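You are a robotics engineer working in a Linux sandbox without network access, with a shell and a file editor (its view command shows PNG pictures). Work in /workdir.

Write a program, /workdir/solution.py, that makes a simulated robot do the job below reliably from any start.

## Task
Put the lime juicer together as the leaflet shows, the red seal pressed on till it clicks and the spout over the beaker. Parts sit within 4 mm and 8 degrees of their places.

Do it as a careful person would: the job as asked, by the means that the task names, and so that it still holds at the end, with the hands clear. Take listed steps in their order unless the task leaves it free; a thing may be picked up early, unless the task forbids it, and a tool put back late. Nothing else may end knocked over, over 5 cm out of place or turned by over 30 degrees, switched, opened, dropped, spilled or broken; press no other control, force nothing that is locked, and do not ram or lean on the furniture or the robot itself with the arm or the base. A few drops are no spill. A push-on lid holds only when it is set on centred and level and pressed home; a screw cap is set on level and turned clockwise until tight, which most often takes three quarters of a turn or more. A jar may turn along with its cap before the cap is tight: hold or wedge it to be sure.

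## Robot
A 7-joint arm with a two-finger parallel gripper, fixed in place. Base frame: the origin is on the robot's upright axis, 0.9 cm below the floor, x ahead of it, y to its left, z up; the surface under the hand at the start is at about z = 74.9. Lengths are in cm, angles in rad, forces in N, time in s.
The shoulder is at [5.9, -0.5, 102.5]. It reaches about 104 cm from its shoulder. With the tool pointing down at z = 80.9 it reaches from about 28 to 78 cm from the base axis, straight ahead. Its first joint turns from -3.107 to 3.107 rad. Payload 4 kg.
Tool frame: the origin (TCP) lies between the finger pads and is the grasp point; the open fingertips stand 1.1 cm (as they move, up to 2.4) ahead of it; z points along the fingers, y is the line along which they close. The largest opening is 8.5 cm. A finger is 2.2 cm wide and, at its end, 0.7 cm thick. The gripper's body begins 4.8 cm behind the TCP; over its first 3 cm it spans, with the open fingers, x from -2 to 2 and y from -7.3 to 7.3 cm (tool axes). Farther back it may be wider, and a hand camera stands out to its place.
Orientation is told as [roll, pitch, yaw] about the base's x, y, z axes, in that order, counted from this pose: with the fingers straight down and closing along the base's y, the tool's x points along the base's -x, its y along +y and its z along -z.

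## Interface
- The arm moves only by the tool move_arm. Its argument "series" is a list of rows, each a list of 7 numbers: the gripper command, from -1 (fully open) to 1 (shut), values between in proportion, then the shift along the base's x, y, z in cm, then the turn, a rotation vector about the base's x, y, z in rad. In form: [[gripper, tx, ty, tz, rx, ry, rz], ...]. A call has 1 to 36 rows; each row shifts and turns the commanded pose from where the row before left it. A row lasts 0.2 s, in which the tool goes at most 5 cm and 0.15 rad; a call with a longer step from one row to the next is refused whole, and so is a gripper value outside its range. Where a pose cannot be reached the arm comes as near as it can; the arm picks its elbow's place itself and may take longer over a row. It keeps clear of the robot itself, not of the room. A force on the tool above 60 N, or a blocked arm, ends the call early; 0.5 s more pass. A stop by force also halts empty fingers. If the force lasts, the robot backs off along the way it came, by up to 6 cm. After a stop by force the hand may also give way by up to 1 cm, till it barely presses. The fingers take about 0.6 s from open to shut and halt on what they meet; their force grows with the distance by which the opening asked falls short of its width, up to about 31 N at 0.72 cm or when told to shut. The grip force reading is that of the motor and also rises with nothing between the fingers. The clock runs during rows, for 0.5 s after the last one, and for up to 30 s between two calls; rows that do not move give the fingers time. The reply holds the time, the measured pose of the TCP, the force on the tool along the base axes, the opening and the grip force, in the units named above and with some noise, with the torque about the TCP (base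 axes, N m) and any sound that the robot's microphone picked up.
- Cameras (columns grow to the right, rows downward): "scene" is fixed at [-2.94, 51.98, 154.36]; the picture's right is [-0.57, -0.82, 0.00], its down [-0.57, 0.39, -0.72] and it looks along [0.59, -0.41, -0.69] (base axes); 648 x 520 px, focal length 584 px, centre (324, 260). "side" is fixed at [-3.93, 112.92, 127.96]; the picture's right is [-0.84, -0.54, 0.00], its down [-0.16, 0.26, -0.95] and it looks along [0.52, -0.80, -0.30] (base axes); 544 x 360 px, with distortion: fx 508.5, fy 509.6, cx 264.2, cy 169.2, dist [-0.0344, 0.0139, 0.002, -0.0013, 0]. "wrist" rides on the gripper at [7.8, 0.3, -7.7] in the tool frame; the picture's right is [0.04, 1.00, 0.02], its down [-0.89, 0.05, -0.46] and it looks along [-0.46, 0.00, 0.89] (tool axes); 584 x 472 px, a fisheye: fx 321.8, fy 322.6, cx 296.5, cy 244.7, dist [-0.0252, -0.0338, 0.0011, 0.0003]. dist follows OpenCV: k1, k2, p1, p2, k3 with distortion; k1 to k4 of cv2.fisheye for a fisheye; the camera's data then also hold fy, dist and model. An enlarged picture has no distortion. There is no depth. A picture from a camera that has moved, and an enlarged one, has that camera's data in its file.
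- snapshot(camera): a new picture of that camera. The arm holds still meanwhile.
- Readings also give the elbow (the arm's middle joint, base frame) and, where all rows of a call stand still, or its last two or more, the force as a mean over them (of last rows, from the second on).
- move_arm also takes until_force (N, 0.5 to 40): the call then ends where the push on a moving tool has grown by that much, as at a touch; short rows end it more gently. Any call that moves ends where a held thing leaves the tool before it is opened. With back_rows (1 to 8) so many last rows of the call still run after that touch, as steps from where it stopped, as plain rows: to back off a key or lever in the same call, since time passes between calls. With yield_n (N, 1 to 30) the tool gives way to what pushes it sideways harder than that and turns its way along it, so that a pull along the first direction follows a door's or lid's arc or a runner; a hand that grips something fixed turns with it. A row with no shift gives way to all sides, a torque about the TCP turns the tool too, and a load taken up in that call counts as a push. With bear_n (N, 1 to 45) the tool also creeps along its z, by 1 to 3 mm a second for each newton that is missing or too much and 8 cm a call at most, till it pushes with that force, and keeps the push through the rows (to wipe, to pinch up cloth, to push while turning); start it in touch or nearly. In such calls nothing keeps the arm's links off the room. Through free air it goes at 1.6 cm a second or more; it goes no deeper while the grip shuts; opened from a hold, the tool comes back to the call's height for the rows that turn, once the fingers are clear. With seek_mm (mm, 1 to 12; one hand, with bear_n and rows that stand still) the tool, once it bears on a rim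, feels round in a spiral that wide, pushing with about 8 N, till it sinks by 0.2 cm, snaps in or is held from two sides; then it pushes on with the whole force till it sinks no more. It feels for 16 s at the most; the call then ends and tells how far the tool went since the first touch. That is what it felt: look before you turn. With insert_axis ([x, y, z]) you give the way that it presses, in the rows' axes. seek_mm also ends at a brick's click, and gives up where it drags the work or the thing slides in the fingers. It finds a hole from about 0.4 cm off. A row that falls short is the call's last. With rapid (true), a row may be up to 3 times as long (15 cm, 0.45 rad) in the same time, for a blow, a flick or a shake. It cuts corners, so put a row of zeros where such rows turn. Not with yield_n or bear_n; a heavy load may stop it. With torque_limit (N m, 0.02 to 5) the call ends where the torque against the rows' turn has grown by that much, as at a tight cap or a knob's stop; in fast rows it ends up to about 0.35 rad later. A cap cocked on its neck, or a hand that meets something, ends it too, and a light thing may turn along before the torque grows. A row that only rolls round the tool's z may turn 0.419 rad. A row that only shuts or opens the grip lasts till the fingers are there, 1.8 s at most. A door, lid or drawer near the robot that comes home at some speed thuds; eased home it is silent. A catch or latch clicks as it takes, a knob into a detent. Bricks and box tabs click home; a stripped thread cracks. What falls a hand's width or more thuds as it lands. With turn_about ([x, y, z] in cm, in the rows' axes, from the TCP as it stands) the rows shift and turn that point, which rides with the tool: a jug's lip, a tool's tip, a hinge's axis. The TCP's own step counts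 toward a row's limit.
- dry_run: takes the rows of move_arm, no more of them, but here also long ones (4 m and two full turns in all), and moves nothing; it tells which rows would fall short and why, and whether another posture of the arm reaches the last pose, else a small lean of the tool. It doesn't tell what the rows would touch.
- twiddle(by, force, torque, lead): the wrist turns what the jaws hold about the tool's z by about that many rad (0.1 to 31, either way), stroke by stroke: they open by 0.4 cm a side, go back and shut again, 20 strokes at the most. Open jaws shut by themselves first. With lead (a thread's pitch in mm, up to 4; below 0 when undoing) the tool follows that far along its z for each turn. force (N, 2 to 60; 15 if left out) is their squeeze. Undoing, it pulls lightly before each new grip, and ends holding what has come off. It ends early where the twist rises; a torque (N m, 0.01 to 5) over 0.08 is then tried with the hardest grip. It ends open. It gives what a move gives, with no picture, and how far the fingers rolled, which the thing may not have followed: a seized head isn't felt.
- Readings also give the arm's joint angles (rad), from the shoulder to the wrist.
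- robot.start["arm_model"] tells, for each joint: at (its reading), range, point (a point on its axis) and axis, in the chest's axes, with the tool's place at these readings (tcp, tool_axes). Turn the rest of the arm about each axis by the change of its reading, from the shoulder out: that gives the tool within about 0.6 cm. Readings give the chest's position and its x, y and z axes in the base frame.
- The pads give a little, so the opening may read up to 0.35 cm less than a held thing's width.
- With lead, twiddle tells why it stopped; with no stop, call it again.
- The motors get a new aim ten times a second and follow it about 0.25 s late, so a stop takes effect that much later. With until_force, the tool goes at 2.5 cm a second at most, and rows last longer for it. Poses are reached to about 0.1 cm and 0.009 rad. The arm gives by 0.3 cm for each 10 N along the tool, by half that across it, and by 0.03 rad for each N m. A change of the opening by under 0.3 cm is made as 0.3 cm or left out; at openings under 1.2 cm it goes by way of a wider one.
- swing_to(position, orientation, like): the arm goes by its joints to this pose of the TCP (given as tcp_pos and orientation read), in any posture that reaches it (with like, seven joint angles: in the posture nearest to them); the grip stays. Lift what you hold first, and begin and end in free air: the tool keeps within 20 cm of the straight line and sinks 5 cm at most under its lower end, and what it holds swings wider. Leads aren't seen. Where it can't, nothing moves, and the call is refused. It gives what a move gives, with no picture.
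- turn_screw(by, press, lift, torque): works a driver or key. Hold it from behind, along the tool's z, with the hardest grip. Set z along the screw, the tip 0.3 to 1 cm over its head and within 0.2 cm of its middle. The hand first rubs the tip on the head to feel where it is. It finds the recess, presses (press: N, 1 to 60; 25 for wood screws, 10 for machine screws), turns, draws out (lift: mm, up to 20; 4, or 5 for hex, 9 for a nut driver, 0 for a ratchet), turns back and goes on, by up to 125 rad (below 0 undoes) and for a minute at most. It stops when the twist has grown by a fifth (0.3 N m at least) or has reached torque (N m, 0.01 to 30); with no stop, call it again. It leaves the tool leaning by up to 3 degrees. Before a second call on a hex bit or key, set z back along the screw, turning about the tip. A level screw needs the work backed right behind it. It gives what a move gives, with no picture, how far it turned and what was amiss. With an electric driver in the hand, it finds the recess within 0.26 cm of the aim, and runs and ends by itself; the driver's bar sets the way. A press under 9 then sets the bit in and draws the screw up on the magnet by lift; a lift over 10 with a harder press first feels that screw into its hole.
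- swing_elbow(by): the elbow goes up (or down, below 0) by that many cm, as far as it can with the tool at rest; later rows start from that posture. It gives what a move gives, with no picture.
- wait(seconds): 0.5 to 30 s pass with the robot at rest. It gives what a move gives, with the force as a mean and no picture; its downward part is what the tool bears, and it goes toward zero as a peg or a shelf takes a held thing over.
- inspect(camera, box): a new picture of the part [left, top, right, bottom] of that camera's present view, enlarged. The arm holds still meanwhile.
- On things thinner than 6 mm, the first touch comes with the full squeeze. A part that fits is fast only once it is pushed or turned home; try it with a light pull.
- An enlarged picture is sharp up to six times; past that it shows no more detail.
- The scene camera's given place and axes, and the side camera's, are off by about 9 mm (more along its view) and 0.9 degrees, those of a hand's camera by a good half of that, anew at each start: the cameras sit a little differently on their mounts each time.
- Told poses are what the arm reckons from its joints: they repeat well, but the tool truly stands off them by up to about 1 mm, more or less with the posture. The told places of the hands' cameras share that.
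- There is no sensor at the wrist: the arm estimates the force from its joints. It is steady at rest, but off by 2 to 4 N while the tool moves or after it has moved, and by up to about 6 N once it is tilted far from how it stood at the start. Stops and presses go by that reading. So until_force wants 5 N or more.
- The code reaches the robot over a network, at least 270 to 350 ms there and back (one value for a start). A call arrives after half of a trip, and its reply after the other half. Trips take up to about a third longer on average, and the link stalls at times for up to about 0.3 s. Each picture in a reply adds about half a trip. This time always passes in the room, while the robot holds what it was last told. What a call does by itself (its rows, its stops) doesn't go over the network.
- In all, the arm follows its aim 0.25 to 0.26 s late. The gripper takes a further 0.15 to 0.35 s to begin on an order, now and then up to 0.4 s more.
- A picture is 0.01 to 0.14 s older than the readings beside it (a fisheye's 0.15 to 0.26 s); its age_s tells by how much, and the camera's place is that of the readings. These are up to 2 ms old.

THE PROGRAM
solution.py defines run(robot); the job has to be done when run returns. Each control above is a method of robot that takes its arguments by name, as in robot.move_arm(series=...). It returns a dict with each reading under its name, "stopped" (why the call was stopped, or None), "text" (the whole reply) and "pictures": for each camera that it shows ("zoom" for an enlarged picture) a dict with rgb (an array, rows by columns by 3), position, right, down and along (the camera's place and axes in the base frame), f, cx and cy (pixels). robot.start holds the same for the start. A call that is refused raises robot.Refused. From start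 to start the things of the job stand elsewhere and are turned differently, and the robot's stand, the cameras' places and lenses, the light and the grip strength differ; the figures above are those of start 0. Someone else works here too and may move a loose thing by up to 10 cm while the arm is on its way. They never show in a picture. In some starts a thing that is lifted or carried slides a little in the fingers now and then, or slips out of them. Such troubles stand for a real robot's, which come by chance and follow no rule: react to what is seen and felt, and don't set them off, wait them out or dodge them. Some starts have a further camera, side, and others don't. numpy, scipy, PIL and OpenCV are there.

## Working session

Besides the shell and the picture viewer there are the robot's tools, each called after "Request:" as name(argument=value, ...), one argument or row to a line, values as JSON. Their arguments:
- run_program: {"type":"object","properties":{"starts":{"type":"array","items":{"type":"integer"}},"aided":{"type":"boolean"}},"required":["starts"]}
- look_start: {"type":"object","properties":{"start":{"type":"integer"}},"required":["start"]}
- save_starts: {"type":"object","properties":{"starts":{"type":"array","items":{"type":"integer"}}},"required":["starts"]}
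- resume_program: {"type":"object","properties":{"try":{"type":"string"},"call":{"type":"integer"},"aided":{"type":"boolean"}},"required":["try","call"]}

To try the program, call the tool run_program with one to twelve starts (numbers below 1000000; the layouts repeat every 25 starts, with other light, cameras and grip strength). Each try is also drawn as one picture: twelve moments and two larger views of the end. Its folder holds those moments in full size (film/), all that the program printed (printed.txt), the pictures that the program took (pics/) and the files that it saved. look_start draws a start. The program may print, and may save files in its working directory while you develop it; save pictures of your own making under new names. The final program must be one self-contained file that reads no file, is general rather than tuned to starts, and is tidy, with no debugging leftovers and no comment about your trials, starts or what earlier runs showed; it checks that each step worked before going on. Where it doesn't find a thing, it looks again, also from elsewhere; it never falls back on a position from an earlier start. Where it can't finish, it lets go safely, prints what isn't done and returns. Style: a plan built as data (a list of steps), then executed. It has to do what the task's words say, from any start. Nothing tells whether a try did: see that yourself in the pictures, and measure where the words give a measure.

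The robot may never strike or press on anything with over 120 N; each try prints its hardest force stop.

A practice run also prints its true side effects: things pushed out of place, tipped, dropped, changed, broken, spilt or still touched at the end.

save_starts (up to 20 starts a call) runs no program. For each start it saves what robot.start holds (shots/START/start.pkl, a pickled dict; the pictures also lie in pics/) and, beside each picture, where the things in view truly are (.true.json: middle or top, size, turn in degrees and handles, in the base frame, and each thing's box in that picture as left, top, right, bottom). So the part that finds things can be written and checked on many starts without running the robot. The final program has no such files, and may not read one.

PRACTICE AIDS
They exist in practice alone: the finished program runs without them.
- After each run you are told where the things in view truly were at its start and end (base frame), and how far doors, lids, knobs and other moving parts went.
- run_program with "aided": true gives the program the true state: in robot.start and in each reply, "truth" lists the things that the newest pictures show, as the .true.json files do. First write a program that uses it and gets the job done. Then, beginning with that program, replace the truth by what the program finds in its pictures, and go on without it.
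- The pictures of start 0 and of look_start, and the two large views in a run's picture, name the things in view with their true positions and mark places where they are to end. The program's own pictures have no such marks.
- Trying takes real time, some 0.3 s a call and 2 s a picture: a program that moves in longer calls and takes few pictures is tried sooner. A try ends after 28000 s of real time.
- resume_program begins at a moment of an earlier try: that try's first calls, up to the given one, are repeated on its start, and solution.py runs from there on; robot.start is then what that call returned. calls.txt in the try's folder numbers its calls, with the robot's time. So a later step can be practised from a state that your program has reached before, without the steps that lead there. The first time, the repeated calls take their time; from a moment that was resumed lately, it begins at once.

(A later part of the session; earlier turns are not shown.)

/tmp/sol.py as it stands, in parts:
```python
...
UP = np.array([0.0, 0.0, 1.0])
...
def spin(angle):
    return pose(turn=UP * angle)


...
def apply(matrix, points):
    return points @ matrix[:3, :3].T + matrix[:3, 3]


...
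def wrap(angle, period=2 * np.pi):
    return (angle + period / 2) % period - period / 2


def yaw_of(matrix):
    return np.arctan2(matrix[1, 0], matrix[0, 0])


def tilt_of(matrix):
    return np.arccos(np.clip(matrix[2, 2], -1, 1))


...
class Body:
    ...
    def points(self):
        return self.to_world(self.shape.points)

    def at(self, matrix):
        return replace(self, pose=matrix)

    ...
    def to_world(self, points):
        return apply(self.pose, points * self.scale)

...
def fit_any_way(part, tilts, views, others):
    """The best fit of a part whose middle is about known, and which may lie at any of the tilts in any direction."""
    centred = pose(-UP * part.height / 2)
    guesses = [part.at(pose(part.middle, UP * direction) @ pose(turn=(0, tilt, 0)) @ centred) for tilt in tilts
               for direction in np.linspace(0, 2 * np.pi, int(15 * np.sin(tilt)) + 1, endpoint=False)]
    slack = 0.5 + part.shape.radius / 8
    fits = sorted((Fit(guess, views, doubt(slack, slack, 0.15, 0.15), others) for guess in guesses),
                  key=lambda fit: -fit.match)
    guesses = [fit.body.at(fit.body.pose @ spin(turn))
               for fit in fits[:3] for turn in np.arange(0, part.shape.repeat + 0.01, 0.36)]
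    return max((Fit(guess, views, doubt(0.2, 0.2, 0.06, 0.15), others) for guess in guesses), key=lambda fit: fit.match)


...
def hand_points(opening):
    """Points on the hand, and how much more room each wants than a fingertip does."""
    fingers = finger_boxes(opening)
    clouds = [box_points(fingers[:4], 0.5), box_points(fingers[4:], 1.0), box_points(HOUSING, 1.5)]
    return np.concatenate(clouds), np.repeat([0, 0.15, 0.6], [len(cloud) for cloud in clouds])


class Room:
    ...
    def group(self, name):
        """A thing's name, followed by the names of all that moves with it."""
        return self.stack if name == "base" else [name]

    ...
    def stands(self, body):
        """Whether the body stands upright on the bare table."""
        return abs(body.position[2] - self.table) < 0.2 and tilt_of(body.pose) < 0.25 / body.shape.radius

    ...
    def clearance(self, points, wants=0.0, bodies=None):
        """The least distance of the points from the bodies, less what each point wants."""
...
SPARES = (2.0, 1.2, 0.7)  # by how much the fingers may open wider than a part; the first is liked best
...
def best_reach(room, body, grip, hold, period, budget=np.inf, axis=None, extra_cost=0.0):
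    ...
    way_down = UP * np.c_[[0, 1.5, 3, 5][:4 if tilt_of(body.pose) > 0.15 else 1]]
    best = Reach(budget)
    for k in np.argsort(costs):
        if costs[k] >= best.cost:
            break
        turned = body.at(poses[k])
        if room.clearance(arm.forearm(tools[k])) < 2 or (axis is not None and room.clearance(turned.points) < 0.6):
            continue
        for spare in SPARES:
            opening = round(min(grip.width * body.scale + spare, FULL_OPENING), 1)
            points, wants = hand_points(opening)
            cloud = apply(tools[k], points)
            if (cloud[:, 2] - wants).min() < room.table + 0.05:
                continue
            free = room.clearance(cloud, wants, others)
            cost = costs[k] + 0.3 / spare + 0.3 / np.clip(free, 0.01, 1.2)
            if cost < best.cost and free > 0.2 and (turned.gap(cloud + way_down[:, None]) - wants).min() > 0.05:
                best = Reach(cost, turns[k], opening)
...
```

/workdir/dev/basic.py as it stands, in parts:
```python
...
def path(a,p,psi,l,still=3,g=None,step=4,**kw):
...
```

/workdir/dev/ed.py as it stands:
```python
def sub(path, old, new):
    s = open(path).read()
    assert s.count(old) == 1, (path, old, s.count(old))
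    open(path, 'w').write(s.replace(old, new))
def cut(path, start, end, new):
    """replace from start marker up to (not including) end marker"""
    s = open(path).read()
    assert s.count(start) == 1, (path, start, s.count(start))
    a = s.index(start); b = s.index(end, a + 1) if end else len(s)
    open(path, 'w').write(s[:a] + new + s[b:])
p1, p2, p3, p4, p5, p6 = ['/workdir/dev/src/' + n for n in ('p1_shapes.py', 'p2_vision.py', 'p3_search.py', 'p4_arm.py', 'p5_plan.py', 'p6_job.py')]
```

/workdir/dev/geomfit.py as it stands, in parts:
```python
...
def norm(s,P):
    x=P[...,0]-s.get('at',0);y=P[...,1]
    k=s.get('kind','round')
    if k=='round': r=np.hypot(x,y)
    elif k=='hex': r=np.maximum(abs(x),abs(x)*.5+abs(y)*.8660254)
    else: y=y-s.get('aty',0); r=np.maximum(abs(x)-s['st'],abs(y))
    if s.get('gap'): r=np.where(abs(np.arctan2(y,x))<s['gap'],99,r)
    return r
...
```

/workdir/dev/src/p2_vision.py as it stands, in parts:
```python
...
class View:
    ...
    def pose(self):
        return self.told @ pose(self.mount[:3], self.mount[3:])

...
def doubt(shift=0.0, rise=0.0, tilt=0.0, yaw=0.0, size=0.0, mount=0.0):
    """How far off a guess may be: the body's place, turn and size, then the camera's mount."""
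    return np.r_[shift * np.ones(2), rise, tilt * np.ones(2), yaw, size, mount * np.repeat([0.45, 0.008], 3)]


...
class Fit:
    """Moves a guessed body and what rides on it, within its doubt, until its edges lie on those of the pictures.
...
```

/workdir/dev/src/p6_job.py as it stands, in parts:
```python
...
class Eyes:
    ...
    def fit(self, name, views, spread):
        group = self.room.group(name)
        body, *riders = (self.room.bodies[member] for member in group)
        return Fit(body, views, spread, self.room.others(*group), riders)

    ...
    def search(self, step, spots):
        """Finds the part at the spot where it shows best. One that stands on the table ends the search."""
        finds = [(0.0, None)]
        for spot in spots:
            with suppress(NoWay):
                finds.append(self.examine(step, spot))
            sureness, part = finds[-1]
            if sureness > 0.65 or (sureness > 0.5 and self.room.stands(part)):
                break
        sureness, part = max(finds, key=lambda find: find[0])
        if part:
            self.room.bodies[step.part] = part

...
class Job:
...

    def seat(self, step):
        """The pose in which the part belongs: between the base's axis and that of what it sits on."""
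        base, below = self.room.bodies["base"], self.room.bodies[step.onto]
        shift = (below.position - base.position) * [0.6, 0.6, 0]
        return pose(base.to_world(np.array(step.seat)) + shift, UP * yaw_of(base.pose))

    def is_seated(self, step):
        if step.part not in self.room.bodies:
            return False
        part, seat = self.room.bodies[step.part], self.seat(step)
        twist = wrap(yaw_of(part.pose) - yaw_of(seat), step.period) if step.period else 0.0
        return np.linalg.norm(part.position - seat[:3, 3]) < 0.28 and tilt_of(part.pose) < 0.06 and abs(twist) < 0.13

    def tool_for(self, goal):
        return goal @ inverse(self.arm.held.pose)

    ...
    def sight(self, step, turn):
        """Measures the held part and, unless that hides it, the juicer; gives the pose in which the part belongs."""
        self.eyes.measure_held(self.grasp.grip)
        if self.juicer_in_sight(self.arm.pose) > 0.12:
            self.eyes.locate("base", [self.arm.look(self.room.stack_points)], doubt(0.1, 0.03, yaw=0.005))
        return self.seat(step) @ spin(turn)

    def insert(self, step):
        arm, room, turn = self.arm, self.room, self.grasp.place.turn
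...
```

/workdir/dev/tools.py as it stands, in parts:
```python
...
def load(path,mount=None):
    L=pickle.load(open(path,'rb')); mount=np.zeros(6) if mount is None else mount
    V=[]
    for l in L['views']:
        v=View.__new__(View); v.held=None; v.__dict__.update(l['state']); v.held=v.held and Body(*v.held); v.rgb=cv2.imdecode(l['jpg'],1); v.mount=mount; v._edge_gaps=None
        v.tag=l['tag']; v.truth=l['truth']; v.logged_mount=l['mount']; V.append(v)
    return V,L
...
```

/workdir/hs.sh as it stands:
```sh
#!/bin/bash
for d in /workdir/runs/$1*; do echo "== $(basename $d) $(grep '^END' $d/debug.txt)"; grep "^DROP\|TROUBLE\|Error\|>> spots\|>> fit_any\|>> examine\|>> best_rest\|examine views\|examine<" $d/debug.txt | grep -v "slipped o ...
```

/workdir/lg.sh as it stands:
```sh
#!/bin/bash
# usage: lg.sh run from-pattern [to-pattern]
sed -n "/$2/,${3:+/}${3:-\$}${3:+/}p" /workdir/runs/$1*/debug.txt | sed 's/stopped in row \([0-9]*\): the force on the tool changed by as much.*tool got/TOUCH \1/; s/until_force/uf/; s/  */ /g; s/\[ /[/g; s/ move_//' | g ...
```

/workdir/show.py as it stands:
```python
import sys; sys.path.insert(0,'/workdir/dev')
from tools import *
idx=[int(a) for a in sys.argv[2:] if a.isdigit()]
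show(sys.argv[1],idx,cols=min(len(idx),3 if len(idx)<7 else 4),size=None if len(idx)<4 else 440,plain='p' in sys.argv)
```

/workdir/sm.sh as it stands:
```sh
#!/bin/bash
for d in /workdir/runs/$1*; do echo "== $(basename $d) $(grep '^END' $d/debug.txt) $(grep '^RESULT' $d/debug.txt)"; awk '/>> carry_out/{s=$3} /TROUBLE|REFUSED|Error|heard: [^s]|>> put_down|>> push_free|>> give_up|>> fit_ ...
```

Request:
run_program(
  starts=[114,117,120,121,122,123,124,113,125,126,127,128],
  aided=true,
)

```text
start 114: the program ran to its end; ended at 946 s after 443 calls; force stops 0; side effects: none; picture: runs/020_start114/film.png
truly, at the start (base frame, cm): juicer base middle [73.2, -6.0, 82.4], turned 123.0 degrees; juice beaker middle [54.5, -13.1, 78.5], turned 145.0 degrees; juice bowl middle [74.6, 20.6, 76.5], turned -54.0 degrees; pulp sieve middle [82.7, -28.2, 75.9], turned -131.0 degrees; drive coupling middle [46.8, -21.1, 76.0], turned -60.0 degrees; reamer cone middle [49.9, -3.8, 76.6], turned 46.0 degrees; splash guard middle [51.6, -36.0, 76.8], turned 70.0 degrees; juicer lid middle [52.9, 36.4, 76.1], turned 172.0 degrees; shaft seal middle [46.3, 1.8, 74.9], turned 23.0 degrees
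truly, at the end (base frame, cm): juicer base middle [73.2, -6.0, 82.4], turned 123.0 degrees; juice beaker middle [69.8, -0.7, 79.5], turned 104.0 degrees; juice bowl middle [74.2, -7.5, 88.0], turned 123.0 degrees; pulp sieve middle [75.1, -8.9, 90.0], turned -102.0 degrees; drive coupling middle [75.1, -9.0, 89.6], turned -117.0 degrees; reamer cone middle [75.0, -9.0, 91.4], turned 123.0 degrees; splash guard middle [75.2, -8.9, 92.8], turned 37.0 degrees; juicer lid middle [75.2, -8.9, 96.2], turned 140.0 degrees; shaft seal middle [75.1, -8.9, 87.6], turned 63.0 degrees
bowl: the bowl has slipped out of the fingers
sieve: the sieve has slipped out of the fingers
guard: the guard has slipped out of the fingers
lid: the lid has slipped out of the fingers
lid: the lid has slipped out of the fingers
The juicer is put together.

start 117: the program ran to its end; ended at 656 s after 316 calls; force stops 0; side effects: none; picture: runs/020_start117/film.png
truly, at the start (base frame, cm): juicer base middle [76.3, 0.6, 82.1], turned -81.0 degrees; juice beaker middle [43.7, 14.3, 78.3], turned -146.0 degrees; juice bowl middle [62.7, 37.2, 76.2], turned 91.0 degrees; pulp sieve middle [44.5, 29.6, 75.7], turned -108.0 degrees; drive coupling middle [64.3, -11.8, 75.8], turned -123.0 degrees; reamer cone middle [47.4, 6.7, 76.4], turned -169.0 degrees; splash guard middle [54.2, -3.3, 76.6], turned 151.0 degrees; juicer lid middle [62.3, -31.6, 75.9], turned 84.0 degrees; shaft seal middle [40.6, 7.7, 74.7], turned -68.0 degrees
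truly, at the end (base frame, cm): juicer base middle [76.3, 0.6, 82.1], turned -81.0 degrees; juice beaker middle [77.3, -5.5, 79.2], turned -152.0 degrees; juice bowl middle [76.1, 2.4, 87.6], turned -81.0 degrees; pulp sieve middle [75.8, 4.0, 89.5], turned -114.0 degrees; drive coupling middle [75.8, 4.0, 89.1], turned -81.0 degrees; reamer cone middle [75.7, 4.1, 90.9], turned -81.0 degrees; splash guard middle [75.8, 4.1, 92.2], turned 130.0 degrees; juicer lid middle [75.7, 4.2, 95.6], turned 123.0 degrees; shaft seal middle [75.8, 4.0, 87.2], turned 1.0 degrees
bowl: the bowl has slipped out of the fingers
The juicer is put together.

start 120: the program ran to its end; ended at 491 s after 262 calls; force stops 0; side effects: none; picture: runs/020_start120/film.png
truly, at the start (base frame, cm): juicer base middle [60.2, -11.1, 82.1], turned -176.0 degrees; juice beaker middle [65.0, -41.1, 78.3], turned 75.0 degrees; juice bowl middle [56.6, -59.7, 76.3], turned -154.0 degrees; pulp sieve middle [47.0, 19.7, 75.8], turned -7.0 degrees; drive coupling middle [46.0, -22.7, 75.8], turned -175.0 degrees; reamer cone middle [53.0, -36.7, 76.5], turned -29.0 degrees; splash guard middle [68.7, -28.1, 76.7], turned 71.0 degrees; juicer lid middle [66.8, 11.8, 76.0], turned -80.0 degrees; shaft seal middle [42.4, 0.4, 74.8], turned -53.0 degrees
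truly, at the end (base frame, cm): juicer base middle [60.2, -11.1, 82.1], turned -176.0 degrees; juice beaker middle [54.1, -11.5, 79.2], turned 109.0 degrees; juice bowl middle [62.0, -11.0, 87.5], turned -176.0 degrees; pulp sieve middle [63.5, -10.8, 89.4], turned -32.0 degrees; drive coupling middle [63.6, -10.8, 89.0], turned -175.0 degrees; reamer cone middle [63.6, -10.8, 90.7], turned 5.0 degrees; splash guard middle [63.6, -10.8, 92.0], turned 105.0 degrees; juicer lid middle [63.6, -10.8, 95.3], turned -106.0 degrees; shaft seal middle [63.6, -10.9, 87.1], turned -63.0 degrees
The juicer is put together.

start 121: the program ran to its end; ended at 524 s after 280 calls; force stops 0; side effects: none; picture: runs/020_start121/film.png
truly, at the start (base frame, cm): juicer base middle [71.8, -4.0, 81.3], turned 35.0 degrees; juice beaker middle [62.7, -24.8, 77.3], turned 123.0 degrees; juice bowl middle [58.9, -42.8, 75.2], turned -80.0 degrees; pulp sieve middle [74.3, 18.2, 74.7], turned 84.0 degrees; drive coupling middle [48.3, -16.9, 74.7], turned -67.0 degrees; reamer cone middle [52.1, 7.8, 75.4], turned 17.0 degrees; splash guard middle [80.2, -28.8, 75.6], turned 44.0 degrees; juicer lid middle [55.1, 24.5, 74.9], turned 157.0 degrees; shaft seal middle [45.4, 5.5, 73.6], turned 8.0 degrees
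truly, at the end (base frame, cm): juicer base middle [71.8, -4.0, 81.3], turned 35.0 degrees; juice beaker middle [77.1, -0.3, 78.3], turned -172.0 degrees; juice bowl middle [70.3, -5.1, 87.1], turned 36.0 degrees; pulp sieve middle [68.9, -6.1, 89.1], turned 103.0 degrees; drive coupling middle [68.9, -6.1, 88.6], turned -25.0 degrees; reamer cone middle [69.0, -6.1, 90.5], turned 35.0 degrees; splash guard middle [68.9, -6.1, 91.9], turned 78.0 degrees; juicer lid middle [68.9, -6.0, 95.4], turned 117.0 degrees; shaft seal middle [68.9, -6.1, 86.6], turned -21.0 degrees
The juicer is put together.

start 122: the program ran to its end; ended at 509 s after 272 calls; force stops 0; side effects: none; picture: runs/020_start122/film.png
truly, at the start (base frame, cm): juicer base middle [60.5, -14.3, 82.3], turned -99.0 degrees; juice beaker middle [76.6, -3.1, 78.5], turned 11.0 degrees; juice bowl middle [64.0, 12.2, 76.5], turned 88.0 degrees; pulp sieve middle [48.5, 17.9, 76.0], turned -128.0 degrees; drive coupling middle [56.3, -29.2, 76.1], turned -17.0 degrees; reamer cone middle [47.0, -2.4, 76.7], turned -35.0 degrees; splash guard middle [80.5, -28.8, 76.9], turned 128.0 degrees; juicer lid middle [48.3, -39.2, 76.2], turned 90.0 degrees; shaft seal middle [49.9, 4.3, 75.0], turned -124.0 degrees
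truly, at the end (base frame, cm): juicer base middle [60.5, -14.3, 82.3], turned -99.0 degrees; juice beaker middle [59.6, -20.4, 79.5], turned 79.0 degrees; juice bowl middle [60.8, -12.5, 87.7], turned -99.0 degrees; pulp sieve middle [61.1, -10.9, 89.6], turned -167.0 degrees; drive coupling middle [61.0, -11.0, 89.2], turned 81.0 degrees; reamer cone middle [61.0, -10.9, 90.9], turned -39.0 degrees; splash guard middle [61.1, -10.9, 92.2], turned 149.0 degrees; juicer lid middle [61.0, -10.9, 95.5], turned 127.0 degrees; shaft seal middle [61.0, -10.9, 87.3], turned -147.0 degrees
The juicer is put together.

start 123: the program ran to its end; ended at 504 s after 273 calls; force stops 0; side effects: none; picture: runs/020_start123/film.png
truly, at the start (base frame, cm): juicer base middle [52.6, -24.3, 81.1], turned -86.0 degrees; juice beaker middle [37.0, -31.1, 77.3], turned 127.0 degrees; juice bowl middle [37.1, -19.1, 75.3], turned 74.0 degrees; pulp sieve middle [45.6, 7.8, 74.7], turned -108.0 degrees; drive coupling middle [63.8, -4.8, 74.8], turned 104.0 degrees; reamer cone middle [69.0, -23.7, 75.4], turned -129.0 degrees; splash guard middle [59.9, 8.7, 75.6], turned 65.0 degrees; juicer lid middle [36.3, -47.7, 74.9], turned -16.0 degrees; shaft seal middle [38.9, -2.7, 73.7], turned 143.0 degrees
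truly, at the end (base frame, cm): juicer base middle [52.6, -24.3, 81.1], turned -86.0 degrees; juice beaker middle [53.0, -30.4, 78.2], turned 87.0 degrees; juice bowl middle [52.6, -22.5, 86.5], turned -86.0 degrees; pulp sieve middle [52.4, -21.0, 88.4], turned -134.0 degrees; drive coupling middle [52.4, -21.0, 88.0], turned 94.0 degrees; reamer cone middle [52.4, -20.9, 89.7], turned -146.0 degrees; splash guard middle [52.4, -21.0, 91.0], turned 39.0 degrees; juicer lid middle [52.4, -21.0, 94.4], turned 18.0 degrees; shaft seal middle [52.4, -21.0, 86.1], turned 113.0 degrees
The juicer is put together.

start 124: the program ran to its end; ended at 613 s after 299 calls; force stops 0; side effects: none; picture: runs/020_start124/film.png
truly, at the start (base frame, cm): juicer base middle [60.1, -18.9, 81.6], turned 165.0 degrees; juice beaker middle [36.2, -5.9, 77.7], turned 107.0 degrees; juice bowl middle [56.8, 21.3, 75.6], turned 146.0 degrees; pulp sieve middle [36.8, 29.3, 75.0], turned -158.0 degrees; drive coupling middle [52.9, -4.0, 75.1], turned 12.0 degrees; reamer cone middle [37.8, 11.9, 75.7], turned 11.0 degrees; splash guard middle [77.6, -36.8, 76.0], turned -177.0 degrees; juicer lid middle [37.1, -42.0, 75.2], turned 38.0 degrees; shaft seal middle [47.8, 6.0, 74.0], turned 147.0 degrees
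truly, at the end (base frame, cm): juicer base middle [60.1, -18.9, 81.6], turned 165.0 degrees; juice beaker middle [54.0, -17.3, 78.7], turned 151.0 degrees; juice bowl middle [61.9, -19.4, 87.3], turned 165.0 degrees; pulp sieve middle [63.5, -19.9, 89.3], turned 142.0 degrees; drive coupling middle [63.5, -19.8, 88.9], turned -14.0 degrees; reamer cone middle [63.6, -19.8, 90.7], turned -14.0 degrees; splash guard middle [63.6, -19.8, 92.1], turned 169.0 degrees; juicer lid middle [63.6, -19.8, 95.6], turned 84.0 degrees; shaft seal middle [63.5, -19.8, 86.9], turned 120.0 degrees
bowl: the bowl is not where it was
The juicer is put together.

start 113: the program ran to its end; ended at 1304 s after 569 calls; force stops 0; side effects: none; picture: runs/020_start113/film.png
truly, at the start (base frame, cm): juicer base middle [56.9, -5.3, 82.7], turned -104.0 degrees; juice beaker middle [72.0, -7.4, 78.8], turned -19.0 degrees; juice bowl middle [67.1, 25.0, 76.8], turned 131.0 degrees; pulp sieve middle [59.8, -27.4, 76.2], turned 144.0 degrees; drive coupling middle [72.4, -1.4, 76.3], turned 121.0 degrees; reamer cone middle [40.4, -0.7, 76.9], turned -114.0 degrees; splash guard middle [39.5, -17.9, 77.1], turned 28.0 degrees; juicer lid middle [44.4, 30.6, 76.4], turned 157.0 degrees; shaft seal middle [51.0, 15.4, 75.2], turned 62.0 degrees
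truly, at the end (base frame, cm): juicer base middle [56.9, -5.3, 82.7], turned -104.0 degrees; juice beaker middle [55.4, -11.5, 79.8], turned 13.0 degrees; juice bowl middle [57.3, -3.6, 88.3], turned -104.0 degrees; pulp sieve middle [57.7, -2.0, 90.3], turned 155.0 degrees; drive coupling middle [57.7, -1.9, 89.9], turned 136.0 degrees; reamer cone middle [57.7, -1.9, 91.7], turned -44.0 degrees; splash guard middle [57.5, -2.1, 93.1], turned 42.0 degrees; juicer lid middle [57.6, -2.0, 96.5], turned 117.0 degrees; shaft seal middle [57.7, -2.0, 87.9], turned 48.0 degrees
beaker: the beaker has slipped out of the fingers
beaker: the beaker has slipped out of the fingers
beaker: the fingers missed the beaker
beaker: the fingers missed the beaker
beaker: the fingers missed the beaker
beaker: the beaker is not found
beaker: the beaker is not found
The juicer is put together.

start 125: the program ran to its end; ended at 659 s after 335 calls; force stops 0; side effects: none; picture: runs/020_start125/film.png
truly, at the start (base frame, cm): juicer base middle [67.7, -1.2, 83.1], turned 114.0 degrees; juice beaker middle [50.4, -0.2, 79.1], turned -177.0 degrees; juice bowl middle [42.5, 28.3, 76.9], turned 133.0 degrees; pulp sieve middle [53.7, -40.4, 76.4], turned -77.0 degrees; drive coupling middle [70.2, -20.6, 76.4], turned 0.0 degrees; reamer cone middle [51.6, -20.5, 77.1], turned 31.0 degrees; splash guard middle [71.1, -34.7, 77.3], turned 117.0 degrees; juicer lid middle [62.8, 29.0, 76.6], turned 179.0 degrees; shaft seal middle [43.1, 13.9, 75.3], turned -72.0 degrees
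truly, at the end (base frame, cm): juicer base middle [67.7, -1.2, 83.1], turned 114.0 degrees; juice beaker middle [65.2, 4.8, 80.0], turned -96.0 degrees; juice bowl middle [68.5, -2.9, 88.8], turned 114.0 degrees; pulp sieve middle [69.2, -4.5, 90.8], turned -50.0 degrees; drive coupling middle [69.1, -4.5, 90.4], turned 54.0 degrees; reamer cone middle [69.1, -4.4, 92.2], turned 54.0 degrees; splash guard middle [69.2, -4.5, 93.6], turned 96.0 degrees; juicer lid middle [69.2, -4.5, 97.1], turned 142.0 degrees; shaft seal middle [69.1, -4.4, 88.4], turned -94.0 degrees
sieve: the sieve has slipped out of the fingers
sieve: the sieve has slipped out of the fingers
The juicer is put together.

start 126: the program ran to its end; ended at 525 s after 272 calls; force stops 0; side effects: none; picture: runs/020_start126/film.png
truly, at the start (base frame, cm): juicer base middle [59.9, -0.7, 81.8], turned -180.0 degrees; juice beaker middle [40.3, -6.9, 77.9], turned 31.0 degrees; juice bowl middle [40.3, 29.0, 75.8], turned -4.0 degrees; pulp sieve middle [59.6, 22.6, 75.3], turned -158.0 degrees; drive coupling middle [40.7, 9.8, 75.3], turned -177.0 degrees; reamer cone middle [44.9, 5.8, 76.0], turned 132.0 degrees; splash guard middle [46.3, -40.2, 76.2], turned -100.0 degrees; juicer lid middle [52.4, -22.3, 75.5], turned -19.0 degrees; shaft seal middle [35.2, -16.4, 74.2], turned -15.0 degrees
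truly, at the end (base frame, cm): juicer base middle [59.9, -0.7, 81.8], turned -180.0 degrees; juice beaker middle [53.6, -0.7, 78.9], turned 47.0 degrees; juice bowl middle [61.8, -0.7, 87.5], turned 180.0 degrees; pulp sieve middle [63.5, -0.7, 89.5], turned 172.0 degrees; drive coupling middle [63.5, -0.7, 89.0], turned -180.0 degrees; reamer cone middle [63.5, -0.7, 90.8], turned 120.0 degrees; splash guard middle [63.5, -0.7, 92.2], turned -55.0 degrees; juicer lid middle [63.5, -0.7, 95.7], turned 12.0 degrees; shaft seal middle [63.4, -0.7, 87.0], turned 15.0 degrees
The juicer is put together.

start 127: the program ran to its end; ended at 623 s after 311 calls; force stops 0; side effects: none; picture: runs/020_start127/film.png
truly, at the start (base frame, cm): juicer base middle [54.5, -20.4, 81.1], turned 87.0 degrees; juice beaker middle [41.6, -1.0, 77.2], turned -100.0 degrees; juice bowl middle [68.2, -38.9, 75.1], turned 61.0 degrees; pulp sieve middle [43.8, 11.0, 74.6], turned 126.0 degrees; drive coupling middle [52.3, -2.5, 74.6], turned -121.0 degrees; reamer cone middle [45.6, -33.7, 75.2], turned -110.0 degrees; splash guard middle [66.1, 6.3, 75.5], turned -89.0 degrees; juicer lid middle [39.3, -52.1, 74.8], turned 160.0 degrees; shaft seal middle [75.1, -7.8, 73.5], turned -87.0 degrees
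truly, at the end (base frame, cm): juicer base middle [54.5, -20.4, 81.1], turned 87.0 degrees; juice beaker middle [54.8, -14.0, 78.1], turned -12.0 degrees; juice bowl middle [54.3, -22.3, 86.7], turned 88.0 degrees; pulp sieve middle [54.3, -23.9, 88.7], turned 79.0 degrees; drive coupling middle [54.3, -23.9, 88.2], turned -93.0 degrees; reamer cone middle [54.3, -23.9, 90.0], turned -33.0 degrees; splash guard middle [54.3, -24.0, 91.4], turned -121.0 degrees; juicer lid middle [54.2, -23.9, 94.9], turned -172.0 degrees; shaft seal middle [54.3, -23.9, 86.3], turned 67.0 degrees
seal: the seal has slipped out of the fingers
The juicer is put together.

start 128: the program ran to its end; ended at 654 s after 324 calls; force stops 0; side effects: none; picture: runs/020_start128/film.png
truly, at the start (base frame, cm): juicer base middle [64.9, -7.8, 81.6], turned 65.0 degrees; juice beaker middle [65.0, -29.6, 77.7], turned -55.0 degrees; juice bowl middle [87.9, -27.6, 75.7], turned 162.0 degrees; pulp sieve middle [70.1, 20.8, 75.2], turned -67.0 degrees; drive coupling middle [55.4, -34.2, 75.2], turned -121.0 degrees; reamer cone middle [48.8, -1.3, 75.8], turned -91.0 degrees; splash guard middle [50.4, 15.1, 76.1], turned -7.0 degrees; juicer lid middle [62.9, -48.1, 75.4], turned -136.0 degrees; shaft seal middle [45.6, -10.5, 74.1], turned 172.0 degrees
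truly, at the end (base frame, cm): juicer base middle [64.9, -7.8, 81.6], turned 65.0 degrees; juice beaker middle [67.6, -2.2, 78.7], turned 40.0 degrees; juice bowl middle [64.2, -9.5, 87.0], turned 65.0 degrees; pulp sieve middle [63.5, -10.9, 89.0], turned -136.0 degrees; drive coupling middle [63.5, -10.9, 88.5], turned -115.0 degrees; reamer cone middle [63.5, -10.9, 90.3], turned -115.0 degrees; splash guard middle [63.5, -10.9, 91.7], turned -47.0 degrees; juicer lid middle [63.5, -11.0, 95.0], turned -100.0 degrees; shaft seal middle [63.5, -10.9, 86.6], turned -169.0 degrees; leaflet middle [97.5, 8.7, 86.3], turned -83.0 degrees
sieve: the sieve has slipped out of the fingers
The juicer is put together.
```

```bash
cd /workdir; cp -r dev/src dev/src_v2; ./sm.sh 020 | sed 's/RESULT.*//; s/  */ /g; s/fit_any_way views/faw/; s/from \[[^]]*\]//; s/the commanded pose.*//' | cut -c1-150
```

```text
== 020_start113 END cpu 222 
 beaker:!! TROUBLE the beaker has slipped out of the fingers
 beaker:>> faw [19, 20]  m 0.54/0.51 middle [ 73.5 -17.45 77.16] tilt 90 | truth [73.5, -17.5, 77.4] tilt 90
 beaker:>> faw [22, 23]  m 0.30/0.33 middle [ 74.73 -25.41 76.09] tilt 90 | truth [73.5, -17.5, 77.4] tilt 90
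 beaker:>> faw [24, 25]  m 0.21/0.19 middle [ 68.94 -11.53 91.05] tilt 93 | truth [73.5, -17.5, 77.4] tilt 90
 beaker:>> put_down beaker cpu 46
 beaker:!! TROUBLE the beaker has slipped out of the fingers
 beaker:>> faw [34, 35]  m 0.56/0.53 middle [ 67.53 -26.52 77.16] tilt 90 | truth [67.6, -26.5, 77.4] tilt 90
 beaker:>> faw [37, 38]  m 0.28/0.31 middle [ 68.27 -34.68 77.2 ] tilt 90 | truth [67.6, -26.5, 77.4] tilt 90
 beaker:>> faw [39, 40]  m 0.37/0.40 middle [100.43 -47.6 81.99] tilt 90 | truth [67.6, -26.5, 77.4] tilt 90
 beaker:>> push_free beaker cpu 71
 beaker:>> faw [42, 43]  m 0.54/0.52 middle [ 67.27 -23.46 77.36] tilt 91 | truth [67.3, -23.5, 77.4] tilt 90
 beaker:!! TROUBLE the fingers missed the beaker
 beaker:>> faw [53, 54]  m 0.55/0.56 middle [ 67.57 -23.33 77.34] tilt 91 | truth [67.6, -23.3, 77.4] tilt 90
 beaker:>> faw [56, 57]  m 0.29/0.30 middle [ 68.32 -31.48 77.17] tilt 90 | truth [67.6, -23.3, 77.4] tilt 90
 beaker:>> faw [58, 59]  m 0.38/0.41 middle [100.26 -47.42 82.46] tilt 90 | truth [67.6, -23.3, 77.4] tilt 90
 beaker:!! TROUBLE the fingers missed the beaker
 beaker:>> faw [68, 69]  m 0.53/0.50 middle [ 68.11 -23.18 77.3 ] tilt 91 | truth [68.1, -23.2, 77.4] tilt 90
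 beaker:>> faw [71, 72]  m 0.29/0.30 middle [ 68.83 -31.33 77.25] tilt 90 | truth [68.1, -23.2, 77.4] tilt 90
 beaker:>> faw [73, 74]  m 0.45/0.38 middle [59.14 -5.61 86.05] tilt 90 | truth [68.1, -23.2, 77.4] tilt 90
 beaker:!! TROUBLE the fingers missed the beaker
 beaker:>> faw [84, 85]  m 0.55/0.54 middle [ 69.08 -22.97 77.19] tilt 90 | truth [69.1, -23.0, 77.4] tilt 90
 beaker:>> faw [87, 88]  m 0.28/0.31 middle [ 69.66 -31.07 77.17] tilt 90 | truth [69.1, -23.0, 77.4] tilt 90
 beaker:>> faw [89, 90]  m 0.38/0.24 middle [59.32 -5.63 88.13] tilt 90 | truth [69.1, -23.0, 77.4] tilt 90
 beaker:>> push_free beaker cpu 146
 beaker:>> faw [92, 93]  m 0.54/0.50 middle [ 68.46 -16.95 77.31] tilt 91 | truth [68.5, -17.0, 77.4] tilt 90
 beaker:>> put_down beaker cpu 152
 beaker:>> faw [98, 99]  m 0.73/0.73 middle [ 71.93 -11.71 78.35] tilt 179 | truth [72.0, -11.8, 78.8] tilt 0
 beaker:!! TROUBLE the beaker is not found
 beaker:>> faw [105, 106]  m 0.71/0.70 middle [ 71.93 -11.72 78.44] tilt 179 | truth [72.0, -11.8, 78.8] tilt 0
 beaker:>> faw [107, 108]  m 0.17/0.18 middle [69.38 -7.57 90.78] tilt 94 | truth [72.0, -11.8, 78.8] tilt 0
 beaker:>> faw [109, 110]  m 0.34/0.25 middle [ 71.4 -12.45 86.79] tilt 13 | truth [72.0, -11.8, 78.8] tilt 0
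 beaker:!! TROUBLE the beaker is not found
 beaker:>> faw [116, 117]  m 0.74/0.73 middle [ 71.98 -11.72 78.84] tilt 0 | truth [72.0, -11.8, 78.8] tilt 0
== 020_start114 END cpu 150 
 bowl:>> put_down bowl cpu 36
 bowl:!! TROUBLE the bowl has slipped out of the fingers
 bowl:>> faw [42, 43]  m 0.69/0.69 middle [56.05 14.15 76.4 ] tilt 0 | truth [57.2, 12.9, 76.5] tilt 0
 sieve:!! TROUBLE the sieve has slipped out of the fingers
 sieve:>> faw [62, 63]  m 0.77/0.75 middle [ 69.54 -37.86 75.88] tilt 1 | truth [69.5, -37.9, 75.9] tilt 0
 guard: heard: thud stopped in row 14: the held thing left the tool; 
 guard:!! TROUBLE the guard has slipped out of the fingers
 guard:>> faw [104, 105]  m 0.56/0.55 middle [ 72.13 -39.27 76.82] tilt 0 | truth [72.1, -39.3, 76.8] tilt 180
 lid: heard: thud stopped in row 19: the held thing left the tool; 
 lid:!! TROUBLE the lid has slipped out of the fingers
 lid:>> faw [124, 125]  m 0.83/0.81 middle [66.76 16.87 76.1 ] tilt 0 | truth [66.8, 16.8, 76.1] tilt 0
 lid:!! TROUBLE the lid has slipped out of the fingers
 lid:>> faw [134, 135]  m 0.83/0.80 middle [65.61 16.41 76.1 ] tilt 0 | truth [65.6, 16.3, 76.1] tilt 0
== 020_start117 END cpu 93 
 beaker:>> put_down beaker cpu 21
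 bowl:!! TROUBLE the bowl has slipped out of the fingers
 bowl:>> faw [42, 43]  m 0.67/0.67 middle [64.81 35.15 76.09] tilt 1 | truth [64.3, 36.6, 76.2] tilt 0
== 020_start120 END cpu 52 
== 020_start121 END cpu 55 
 seal: blocked 1.9194326307962513
== 020_start122 END cpu 54 
== 020_start123 END cpu 53 
== 020_start124 END cpu 90 
 bowl:!! TROUBLE the bowl is not where it was
 bowl:>> faw [38, 39]  m 0.67/0.66 middle [58.08 29.88 75.5 ] tilt 0 | truth [56.7, 30.9, 75.6] tilt 0
== 020_start125 END cpu 87 
 sieve:!! TROUBLE the sieve has slipped out of the fingers
 sieve:>> faw [49, 50]  m 0.75/0.75 middle [ 54.01 -40.7 76.44] tilt 0 | truth [54.0, -40.7, 76.4] tilt 0
 sieve:!! TROUBLE the sieve has slipped out of the fingers
 sieve:>> faw [59, 60]  m 0.76/0.75 middle [ 53.64 -41.85 76.45] tilt 0 | truth [53.6, -41.9, 76.4] tilt 0
== 020_start126 END cpu 56 
== 020_start127 END cpu 69 
 seal: heard: thud stopped in row 14: the held thing left the tool; 
 seal:!! TROUBLE the seal has slipped out of the fingers
 seal:>> faw [28, 29]  m 0.83/0.82 middle [ 72.25 -26.24 73.52] tilt 0 | truth [72.3, -26.2, 73.5] tilt 180
== 020_start128 END cpu 81 
 bowl:>> put_down bowl cpu 35
 sieve: heard: thud stopped in row 14: the held thing left the tool; 
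 sieve:!! TROUBLE the sieve has slipped out of the fingers
 sieve:>> faw [51, 52]  m 0.72/0.70 middle [75.58 2.77 75.72] tilt 6 | truth [75.5, 2.7, 75.7] tilt 6
```

```bash
cd /workdir && grep -h RESULT runs/020*/debug.txt | sed 's/RESULT//; s/\/0\/0//g' ; W=200 ./lg.sh 020_start113 'push_free beaker cpu 71' 'fingers missed' | sed 's/Grip(width=\([0-9.]*\), low=\([0-9.]*\).*)/\1 \2/'; python show.py 020_start113 42 47 98
```

```text
 beak 0.05/+0.03 seal 0.11/+0.04 bowl 0.11/+0.00 siev 0.11/+0.04 coup 0.05/-0.03 cone 0.05/+0.01 guar 0.32/-0.04 lid 0.18/-0.05
 beak 0.07/+0.03 seal 0.04/+0.04 bowl 0.05/+0.00 siev 0.04/+0.04 coup 0.06/-0.03 cone 0.12/+0.01 guar 0.10/+0.06/180/0 lid 0.10/-0.05
 beak 0.09/+0.05 seal 0.05/+0.10 bowl 0.08/+0.03 siev 0.05/+0.12 coup 0.05/+0.05 cone 0.16/+0.01 guar 0.15/+0.07 lid 0.25/+0.05
 beak 0.03/-0.03 seal 0.07/-0.05 bowl 0.03/-0.03 siev 0.08/-0.00 coup 0.09/+0.02 cone 0.09/+0.00 guar 0.09/-0.01 lid 0.09/-0.05
 beak 0.04/+0.01 seal 0.06/+0.09 bowl 0.07/+0.07 siev 0.06/+0.16 coup 0.06/+0.10 cone 0.13/+0.02 guar 0.06/+0.04 lid 0.04/+0.05
 beak 0.07/-0.03 seal 0.09/-0.01 bowl 0.03/-0.09 siev 0.12/-0.07 coup 0.03/-0.05 cone 0.09/-0.07 guar 0.12/-0.09 lid 0.09/-0.15
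 beak 0.06/-0.03 seal 0.05/-0.01 bowl 0.13/+0.01 siev 0.05/+0.03 coup 0.05/+0.05 cone 0.07/+0.03 guar 0.05/+0.01 lid 0.05/-0.05
 beak 0.15/+0.02 seal 0.02/+0.02 bowl 0.07/+0.09 siev 0.10/+0.10 coup 0.02/+0.04 cone 0.12/+0.07 guar 0.12/+0.10 lid 0.12/+0.05
 beak 0.16/-0.09 seal 0.11/-0.07 bowl 0.08/-0.08 siev 0.04/-0.01 coup 0.07/-0.06 cone 0.11/-0.05 guar 0.04/-0.14 lid 0.04/-0.15
 beak 0.11/+0.03 seal 0.00/-0.02 bowl 0.05/-0.05 siev 0.10/+0.07 coup 0.10/+0.01 cone 0.10/-0.06 guar 0.10/-0.02 lid 0.10/-0.05
 beak 0.06/-0.07 seal 0.02/-0.06/180/0 bowl 0.09/+0.00 siev 0.02/+0.04 coup 0.02/-0.03 cone 0.02/-0.09 guar 0.11/-0.04 lid 0.12/-0.05
 beak 0.08/+0.06 seal 0.04/+0.06 bowl 0.09/-0.01 siev 0.04/+0.09 coup 0.04/+0.01 cone 0.04/+0.08 guar 0.04/+0.05 lid 0.12/+0.05
>> push_free beaker cpu 71
>> best_grasp None
>> best_grasp cost 12.85 5.6 5.6 lean 1.35 pick [2.39 4.71 7.4 ] place [0. 0. 8.5]
 #110 24 t 287.6 [68.03 -32.95 89.08] F [-0.2 -0. 0.2] w 8.51 0.1 q3 -0.328
 #111 6 t 290.4 [68.03 -32.95 89.13] F [-0.1 -0. 0.8] w 0.0 54.2 q3 -0.328
 #112 11 {'uf': 9} t 295.6 [68.12 -32.98 78.78] F [-1.1 -0.1 0.5] w 0.0 53.9 q3 -0.319
 #113 12 {'uf': 6} t 298.8 [67.74 -28.63 78.82] F [-1.5 0. 0.8] w 0.0 54.4 q3 -0.351
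 #114 2 t 300.0 [67.76 -29.3 78.83] F [-1.4 0.4 0.9] w 0.0 54.1 q3 -0.351
 #115 8 t 302.5 [67.75 -29.28 89.1 ] F [-1.9 0. 0.4] w 0.0 53.6 q3 -0.353
 #116 6 t 305.3 [67.75 -29.29 89.15] F [-1.7 -0.1 0.2] w 8.51 0.0 q3 -0.353
 #117 23 t 310.8 [68.02 -24.86 91.03] F [0.9 -1. -1.6] w 8.51 0.1 q3 0.182
 #119 17 t 315.6 [68.57 -21.48 91.06] F [-1. -0.6 0.7] w 8.51 0.0 q3 -0.326
>> fit_any_way views [42, 43] from [67.21 -23.04 77.46] m 0.54/0.52 middle [67.27 -23.46 77.36] tilt 91 | truth [67.3, -23.5, 77.4] tilt 90
 #121 29 t 326.6 [64.91 -28.91 89.76] F [-1.1 -0.2 0.2] w 8.51 0.0 q3 0.042
FIT beaker examine<search views [42, 43, 44] m 0.53/0.48 n 372 d [-0.01 0.01 0.01] rot [-0.3 -0. 0.3] | vs truth [-0.45 4.12 3.82]
FIT beaker examine<search views [42, 43, 44] m 0.48/0.47 n 336 d [0. -0.03 -0.03] rot [0.6 0.1 -0.1] | vs truth [0.38 -4.06 3.69]
>> examine middle [67.28 -23.44 77.39] tilt 90 | truth [67.3, -23.5, 77.4] tilt 90
 #123 15 t 331.4 [67.08 -22.91 89.18] F [0.3 -0.1 -0.7] w 8.51 0.0 q3 0.065
FIT beaker locate<fetch views [45] m 0.53/0.55 n 107 d [0.05 -0.01 -0.09] rot [1.3 0.1 -0.9] | vs truth [-0.41 4.11 3.73]
>> find_turn | vs truth [-0.41 4.11 3.72]
>> best_grasp None
>> best_grasp cost 12.71 5.6 5.6 lean 1.35 pick [2.25 4.71 7.4 ] place [0. 0. 8.5]
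>> pick beaker cpu 77
 #125 7 t 334.5 [67.48 -26.29 85.7 ] F [0.4 -0.5 -0.4] w 8.51 0.0 q3 -0.059
FIT beaker locate<pick views [45, 46] m 0.59/0.58 n 268 d [-0.02 0. 0.07] rot [-1.8 -0.2 0.6] | vs truth [-0.42 4.11 3.79]
 #127 6 t 337.4 [67.5 -26.28 85.75] F [0.4 -0.3 -0.6] w 7.44 0.1 q3 -0.059
 #128 3 {'uf': 9} t 339.2 [67.57 -26.23 83.1 ] F [-1.1 0.4 0.2] w 7.44 0.1 q3 -0.045
 #129 6 {'uf': 9} t 342.1 [67.58 -26.21 77.86] F [-1.1 -1. 1.2] w 7.44 0.1 q3 -0.044
FIT beaker locate<pick views [47] m 0.81/0.82 n 115 d [0. 0.01 0.03] rot [0.3 0. -0. ] | vs truth [-0.42 4.11 3.82]
 #131 2 t 344.0 [67.57 -26.25 77.62] F [-0.7 -0.8 -0.1] w 7.44 0.0 q3 -0.051
 #132 6 t 350.8 [67.59 -26.24 77.69] F [-0.5 -0.8 2.2] w 5.89 67.6 q3 -0.049
 #133 2 t 352.0 [67.59 -26.24 77.7 ] F [-0.5 -0.8 2.6] w 5.89 68.1 q3 -0.049
!! TROUBLE the fingers missed the beaker
```

View /tmp/a.png

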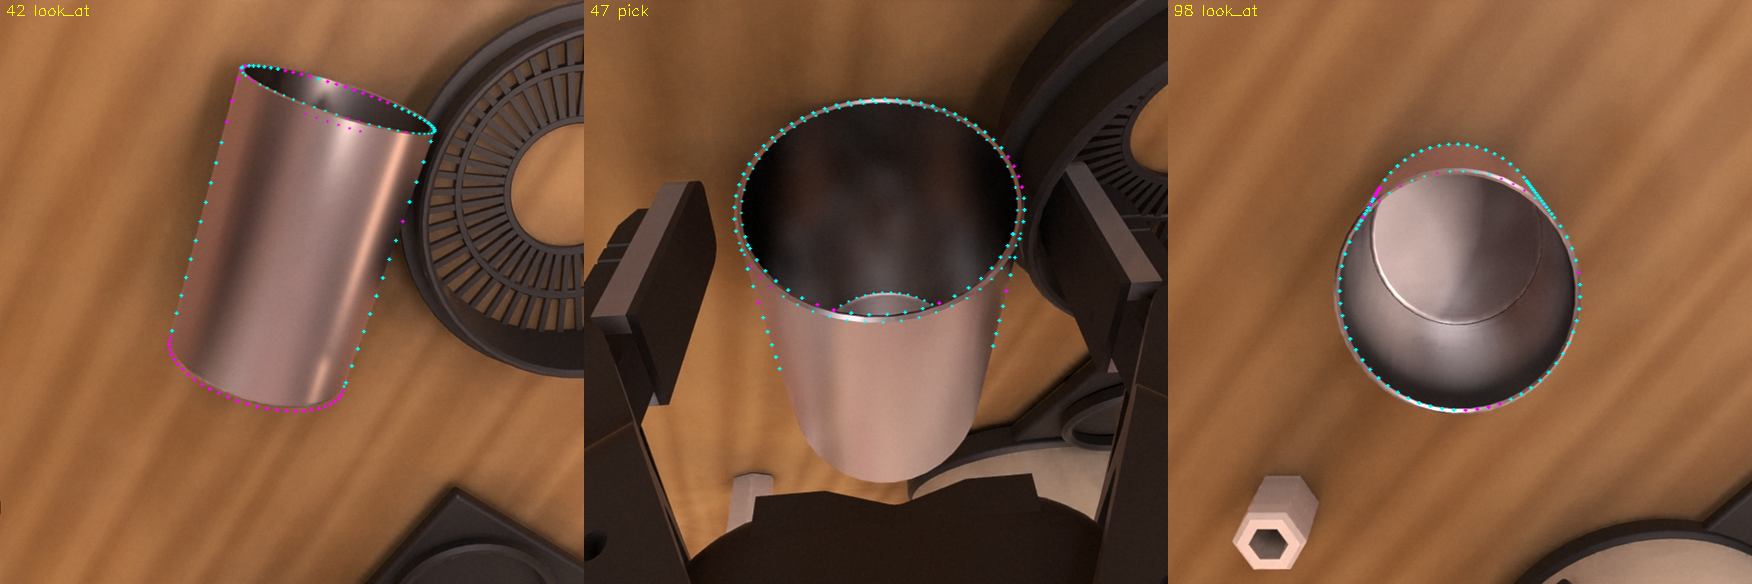

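```bash
cd /workdir && W=190 ./lg.sh 020_start113 'insert guard' 'carry_out lid' | sed 's/<sight<insert//'; grep "^T " runs/020_start113/debug.txt | grep "base\|guard\|sieve" | cut -c1-250
```

```text
>> insert guard cpu 217
 #524 19 t 1229.5 [57.45 3.66 101.87] F [-0.6 -0.2 -0.4] w 0.32 62.9 q3 -0.209
FIT guard measure_held views [183] m 0.70/0.71 n 167 d [-0.06 0.02 -0.03] rot [-0. 0.1 -0. ] | vs truth [0.03 -0.03 0.01]
FIT base locate<sight views [184] m 0.53/0.54 n 742 d [0.07 0. -0.01] rot [0. 0. -0.3] | vs truth [-0.04 -0.02 0.06] yaw 0.8
 #527 1 {'uf': 9} t 1232.2 [57.61 3.62 101.93] F [-0.7 -0.1 -0.5] w 0.32 62.8 q3 -0.208
 #528 5 {'uf': 9} t 1234.6 [57.58 3.6 97.83] F [-0.8 0.9 1. ] w 0.32 62.4 q3 -0.202
FIT guard measure_held views [185] m 0.69/0.70 n 167 d [0. 0. 0.] rot [0. -0.1 -0. ] | vs truth [-0. 0.01 0.03]
FIT base locate<sight views [186] m 0.54/0.54 n 667 d [-0.02 -0.01 -0. ] rot [0. 0. 0.] | vs truth [-0.06 -0.03 0.05] yaw 0.8
 #531 2 t 1237.3 [57.51 3.54 97.42] F [-1.3 1. 0.5] w 0.32 63.1 q3 -0.202
 #532 13 {'uf': 6} t 1240.7 [57.53 3.54 95.74] F [-2.1 2.1 3.3] w 0.32 62.9 q3 -0.199
>> lower -0.05719239857866398
>> release cpu 218
 #533 6 t 1243.1 [57.54 3.51 95.64] F [-1.8 2.1 1. ] w 2.27 0.0 q3 -0.199
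 #534 5 t 1244.9 [57.52 3.61 100.69] F [-1.2 0. -1.1] w 2.27 0.0 q3 -0.201
>> check_seat guard cpu 218
 #535 6 t 1247.8 [57.52 3.6 100.74] F [-1.2 0.1 -1.1] w 8.51 0.0 q3 -0.201
 #537 7 t 1250.5 [53.77 -1.85 102.1 ] F [-2.8 -1. -0.4] w 8.51 0.0 q3 -0.188
FIT base locate<check_seat views [189] m 0.54/0.54 n 665 d [-0.07 -0.02 -0.01] rot [0. 0. 0.2] | vs truth [-0.13 -0.05 0.05] yaw 1.0
FIT guard locate<check_seat views [187, 188] m 0.66/0.65 n 380 d [-0.14 -0.11 0.02] rot [-0. 0.3 -0. ] | vs truth [-0.06 0.06 -0.02]
>> carry_out lid cpu 219
T {'name': 'juicer base', 'centre': [56.9, -5.3, 82.7], 'size': [20.1, 13.1, 16.0], 'yaw': -104.0, 'tilt': 0, 'foot_top_z': [74.7, 90.7]}
T {'name': 'pulp sieve', 'centre': [57.7, -2.0, 90.3], 'size': [11.6, 11.6, 3.0], 'yaw': 155.0, 'tilt': 0, 'foot_top_z': [88.8, 91.8]}
T {'name': 'splash guard', 'centre': [57.5, -2.1, 93.1], 'size': [11.6, 11.6, 4.8], 'yaw': 42.0, 'tilt': 0, 'foot_top_z': [90.6, 95.5]}
```

```bash
cd /workdir && python - <<'EOF'
import sys; sys.path.insert(0,'dev')
from ed import *
sub(p5,'''        for spare in SPARES:
''','''        shut = apply(tools[k], hand_points(round(grip.width * body.scale + 0.3, 1))[0])
        if room.clearance(shut, bodies=others) < 0.15:
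            continue
        for spare in SPARES:
''')
sub(p3,'''                  key=lambda fit: -fit.match)
''','''                  key=lambda fit: -fit.evidence)
''')
sub(p3,'''    return max((Fit(guess, views, doubt(0.2, 0.2, 0.06, 0.15), others) for guess in guesses), key=lambda fit: fit.match)''','''    fits = [Fit(guess, views, doubt(0.2, 0.2, 0.06, 0.15), others) for guess in guesses]
    return max(fits, key=lambda fit: fit.evidence)''')
cut(p6,'    def seat(self, step):','    def tool_for(','''    def seat(self, step):
        """The pose in which the part belongs."""
        base = self.room.bodies["base"]
        return pose(base.to_world(np.array(step.seat)), UP * yaw_of(base.pose))

    def is_seated(self, step):
        if step.part not in self.room.bodies:
            return False
        part, seat = self.room.bodies[step.part], self.seat(step)
        twist = wrap(yaw_of(part.pose) - yaw_of(seat), step.period) if step.period else 0.0
        return np.linalg.norm(part.position - seat[:3, 3]) < 0.32 and tilt_of(part.pose) < 0.06 and abs(twist) < 0.13

''')
sub(p6,'''        """Measures the held part and, unless that hides it, the juicer; gives the pose in which the part belongs."""''','''        """Measures the held part and, unless that hides it, the juicer; gives the pose to aim the part at.

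        That lies halfway between the base's axis and the axis of what the part sits on.
        """''')
sub(p6,'''        return self.seat(step) @ spin(turn)

    def insert''','''        off_centre = self.room.bodies[step.onto].position - self.room.bodies["base"].position
        return pose(off_centre * [0.5, 0.5, 0]) @ self.seat(step) @ spin(turn)

    def insert''')
sub(p6,'''            if sureness > 0.65 or (sureness > 0.5 and self.room.stands(part)):''','''            if sureness > 0.65 or (sureness > 0.5 and part.points[:, 2].min() < self.room.table + 0.3):''')
sub(p6,'One that stands on the table ends the search.','One that rests on the table ends the search.')
EOF
cat > /tmp/e.py <<'EOF'
import sys,re; sys.path.insert(0,'/workdir/dev')
from tools import *
from collections import defaultdict
R=defaultdict(list)
for d in sorted(glob.glob('/workdir/runs/017*')):
    L=pickle.load(open(d+'/log.pkl','rb'))
    for i,l in enumerate(L['views']):
        if 'drop' in l:
            n=l['drop'] if isinstance(l['drop'],str) else l['drop'][0]
            R[n].append(L['views'][min(i+4,len(L['views'])-1)]['truth'][n]['tilt'])
for d in sorted(glob.glob('/workdir/runs/01[89]*')+glob.glob('/workdir/runs/02*')):
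    t=open(d+'/debug.txt').read()
    for m in re.finditer(r'TROUBLE the (\w+) has slipped.*?truth \[[^]]*\] tilt (\d+)',t,re.S): R[m.group(1)].append(('' if '018' in d else 'r')+m.group(2))
for n,v in R.items(): print(n,*v)
EOF
python /tmp/e.py
```

```text
Traceback (most recent call last):
  File "/tmp/e.py", line 9, in <module>
    n=l['drop'] if isinstance(l['drop'],str) else l['drop'][0]
                                                  ~~~~~~~~~^^^
KeyError: 0
```

```bash
cd /workdir && grep -n "'drop'" dev/exp_drop.py | cut -c1-200; sed -i "s/n=l\['drop'\] if.*/n=l['drop'].get('name') or l['drop'].get('part')/" /tmp/e.py; python /tmp/e.py
```

```text
23:            LOG[first]['drop'] = dict(part=step.part, at=at, end=len(LOG), bodies={n: (b.name, b.pose, b.scale) for n, b in room.bodies.items()}, table=room.table, scale=room.scale)
beaker 90 90 90 0 90 90 90 90 90 90 r90 r90
seal 0 0 180 90 0 0 0 0 0 r90 r180
bowl 56 20 0 0 0 0 54 0 r0 r0 r0
coupling 90 180 90 0 90 90 90 90
cone 132 0 0 0 0
guard 0 4 0 28 0 180 r0 r180
lid 0 0 0 0 0 0 r0 r0 r0 r0 r0
sieve 180 0 0 0 0 0 0 r0 r0 r0 r0 r6
```

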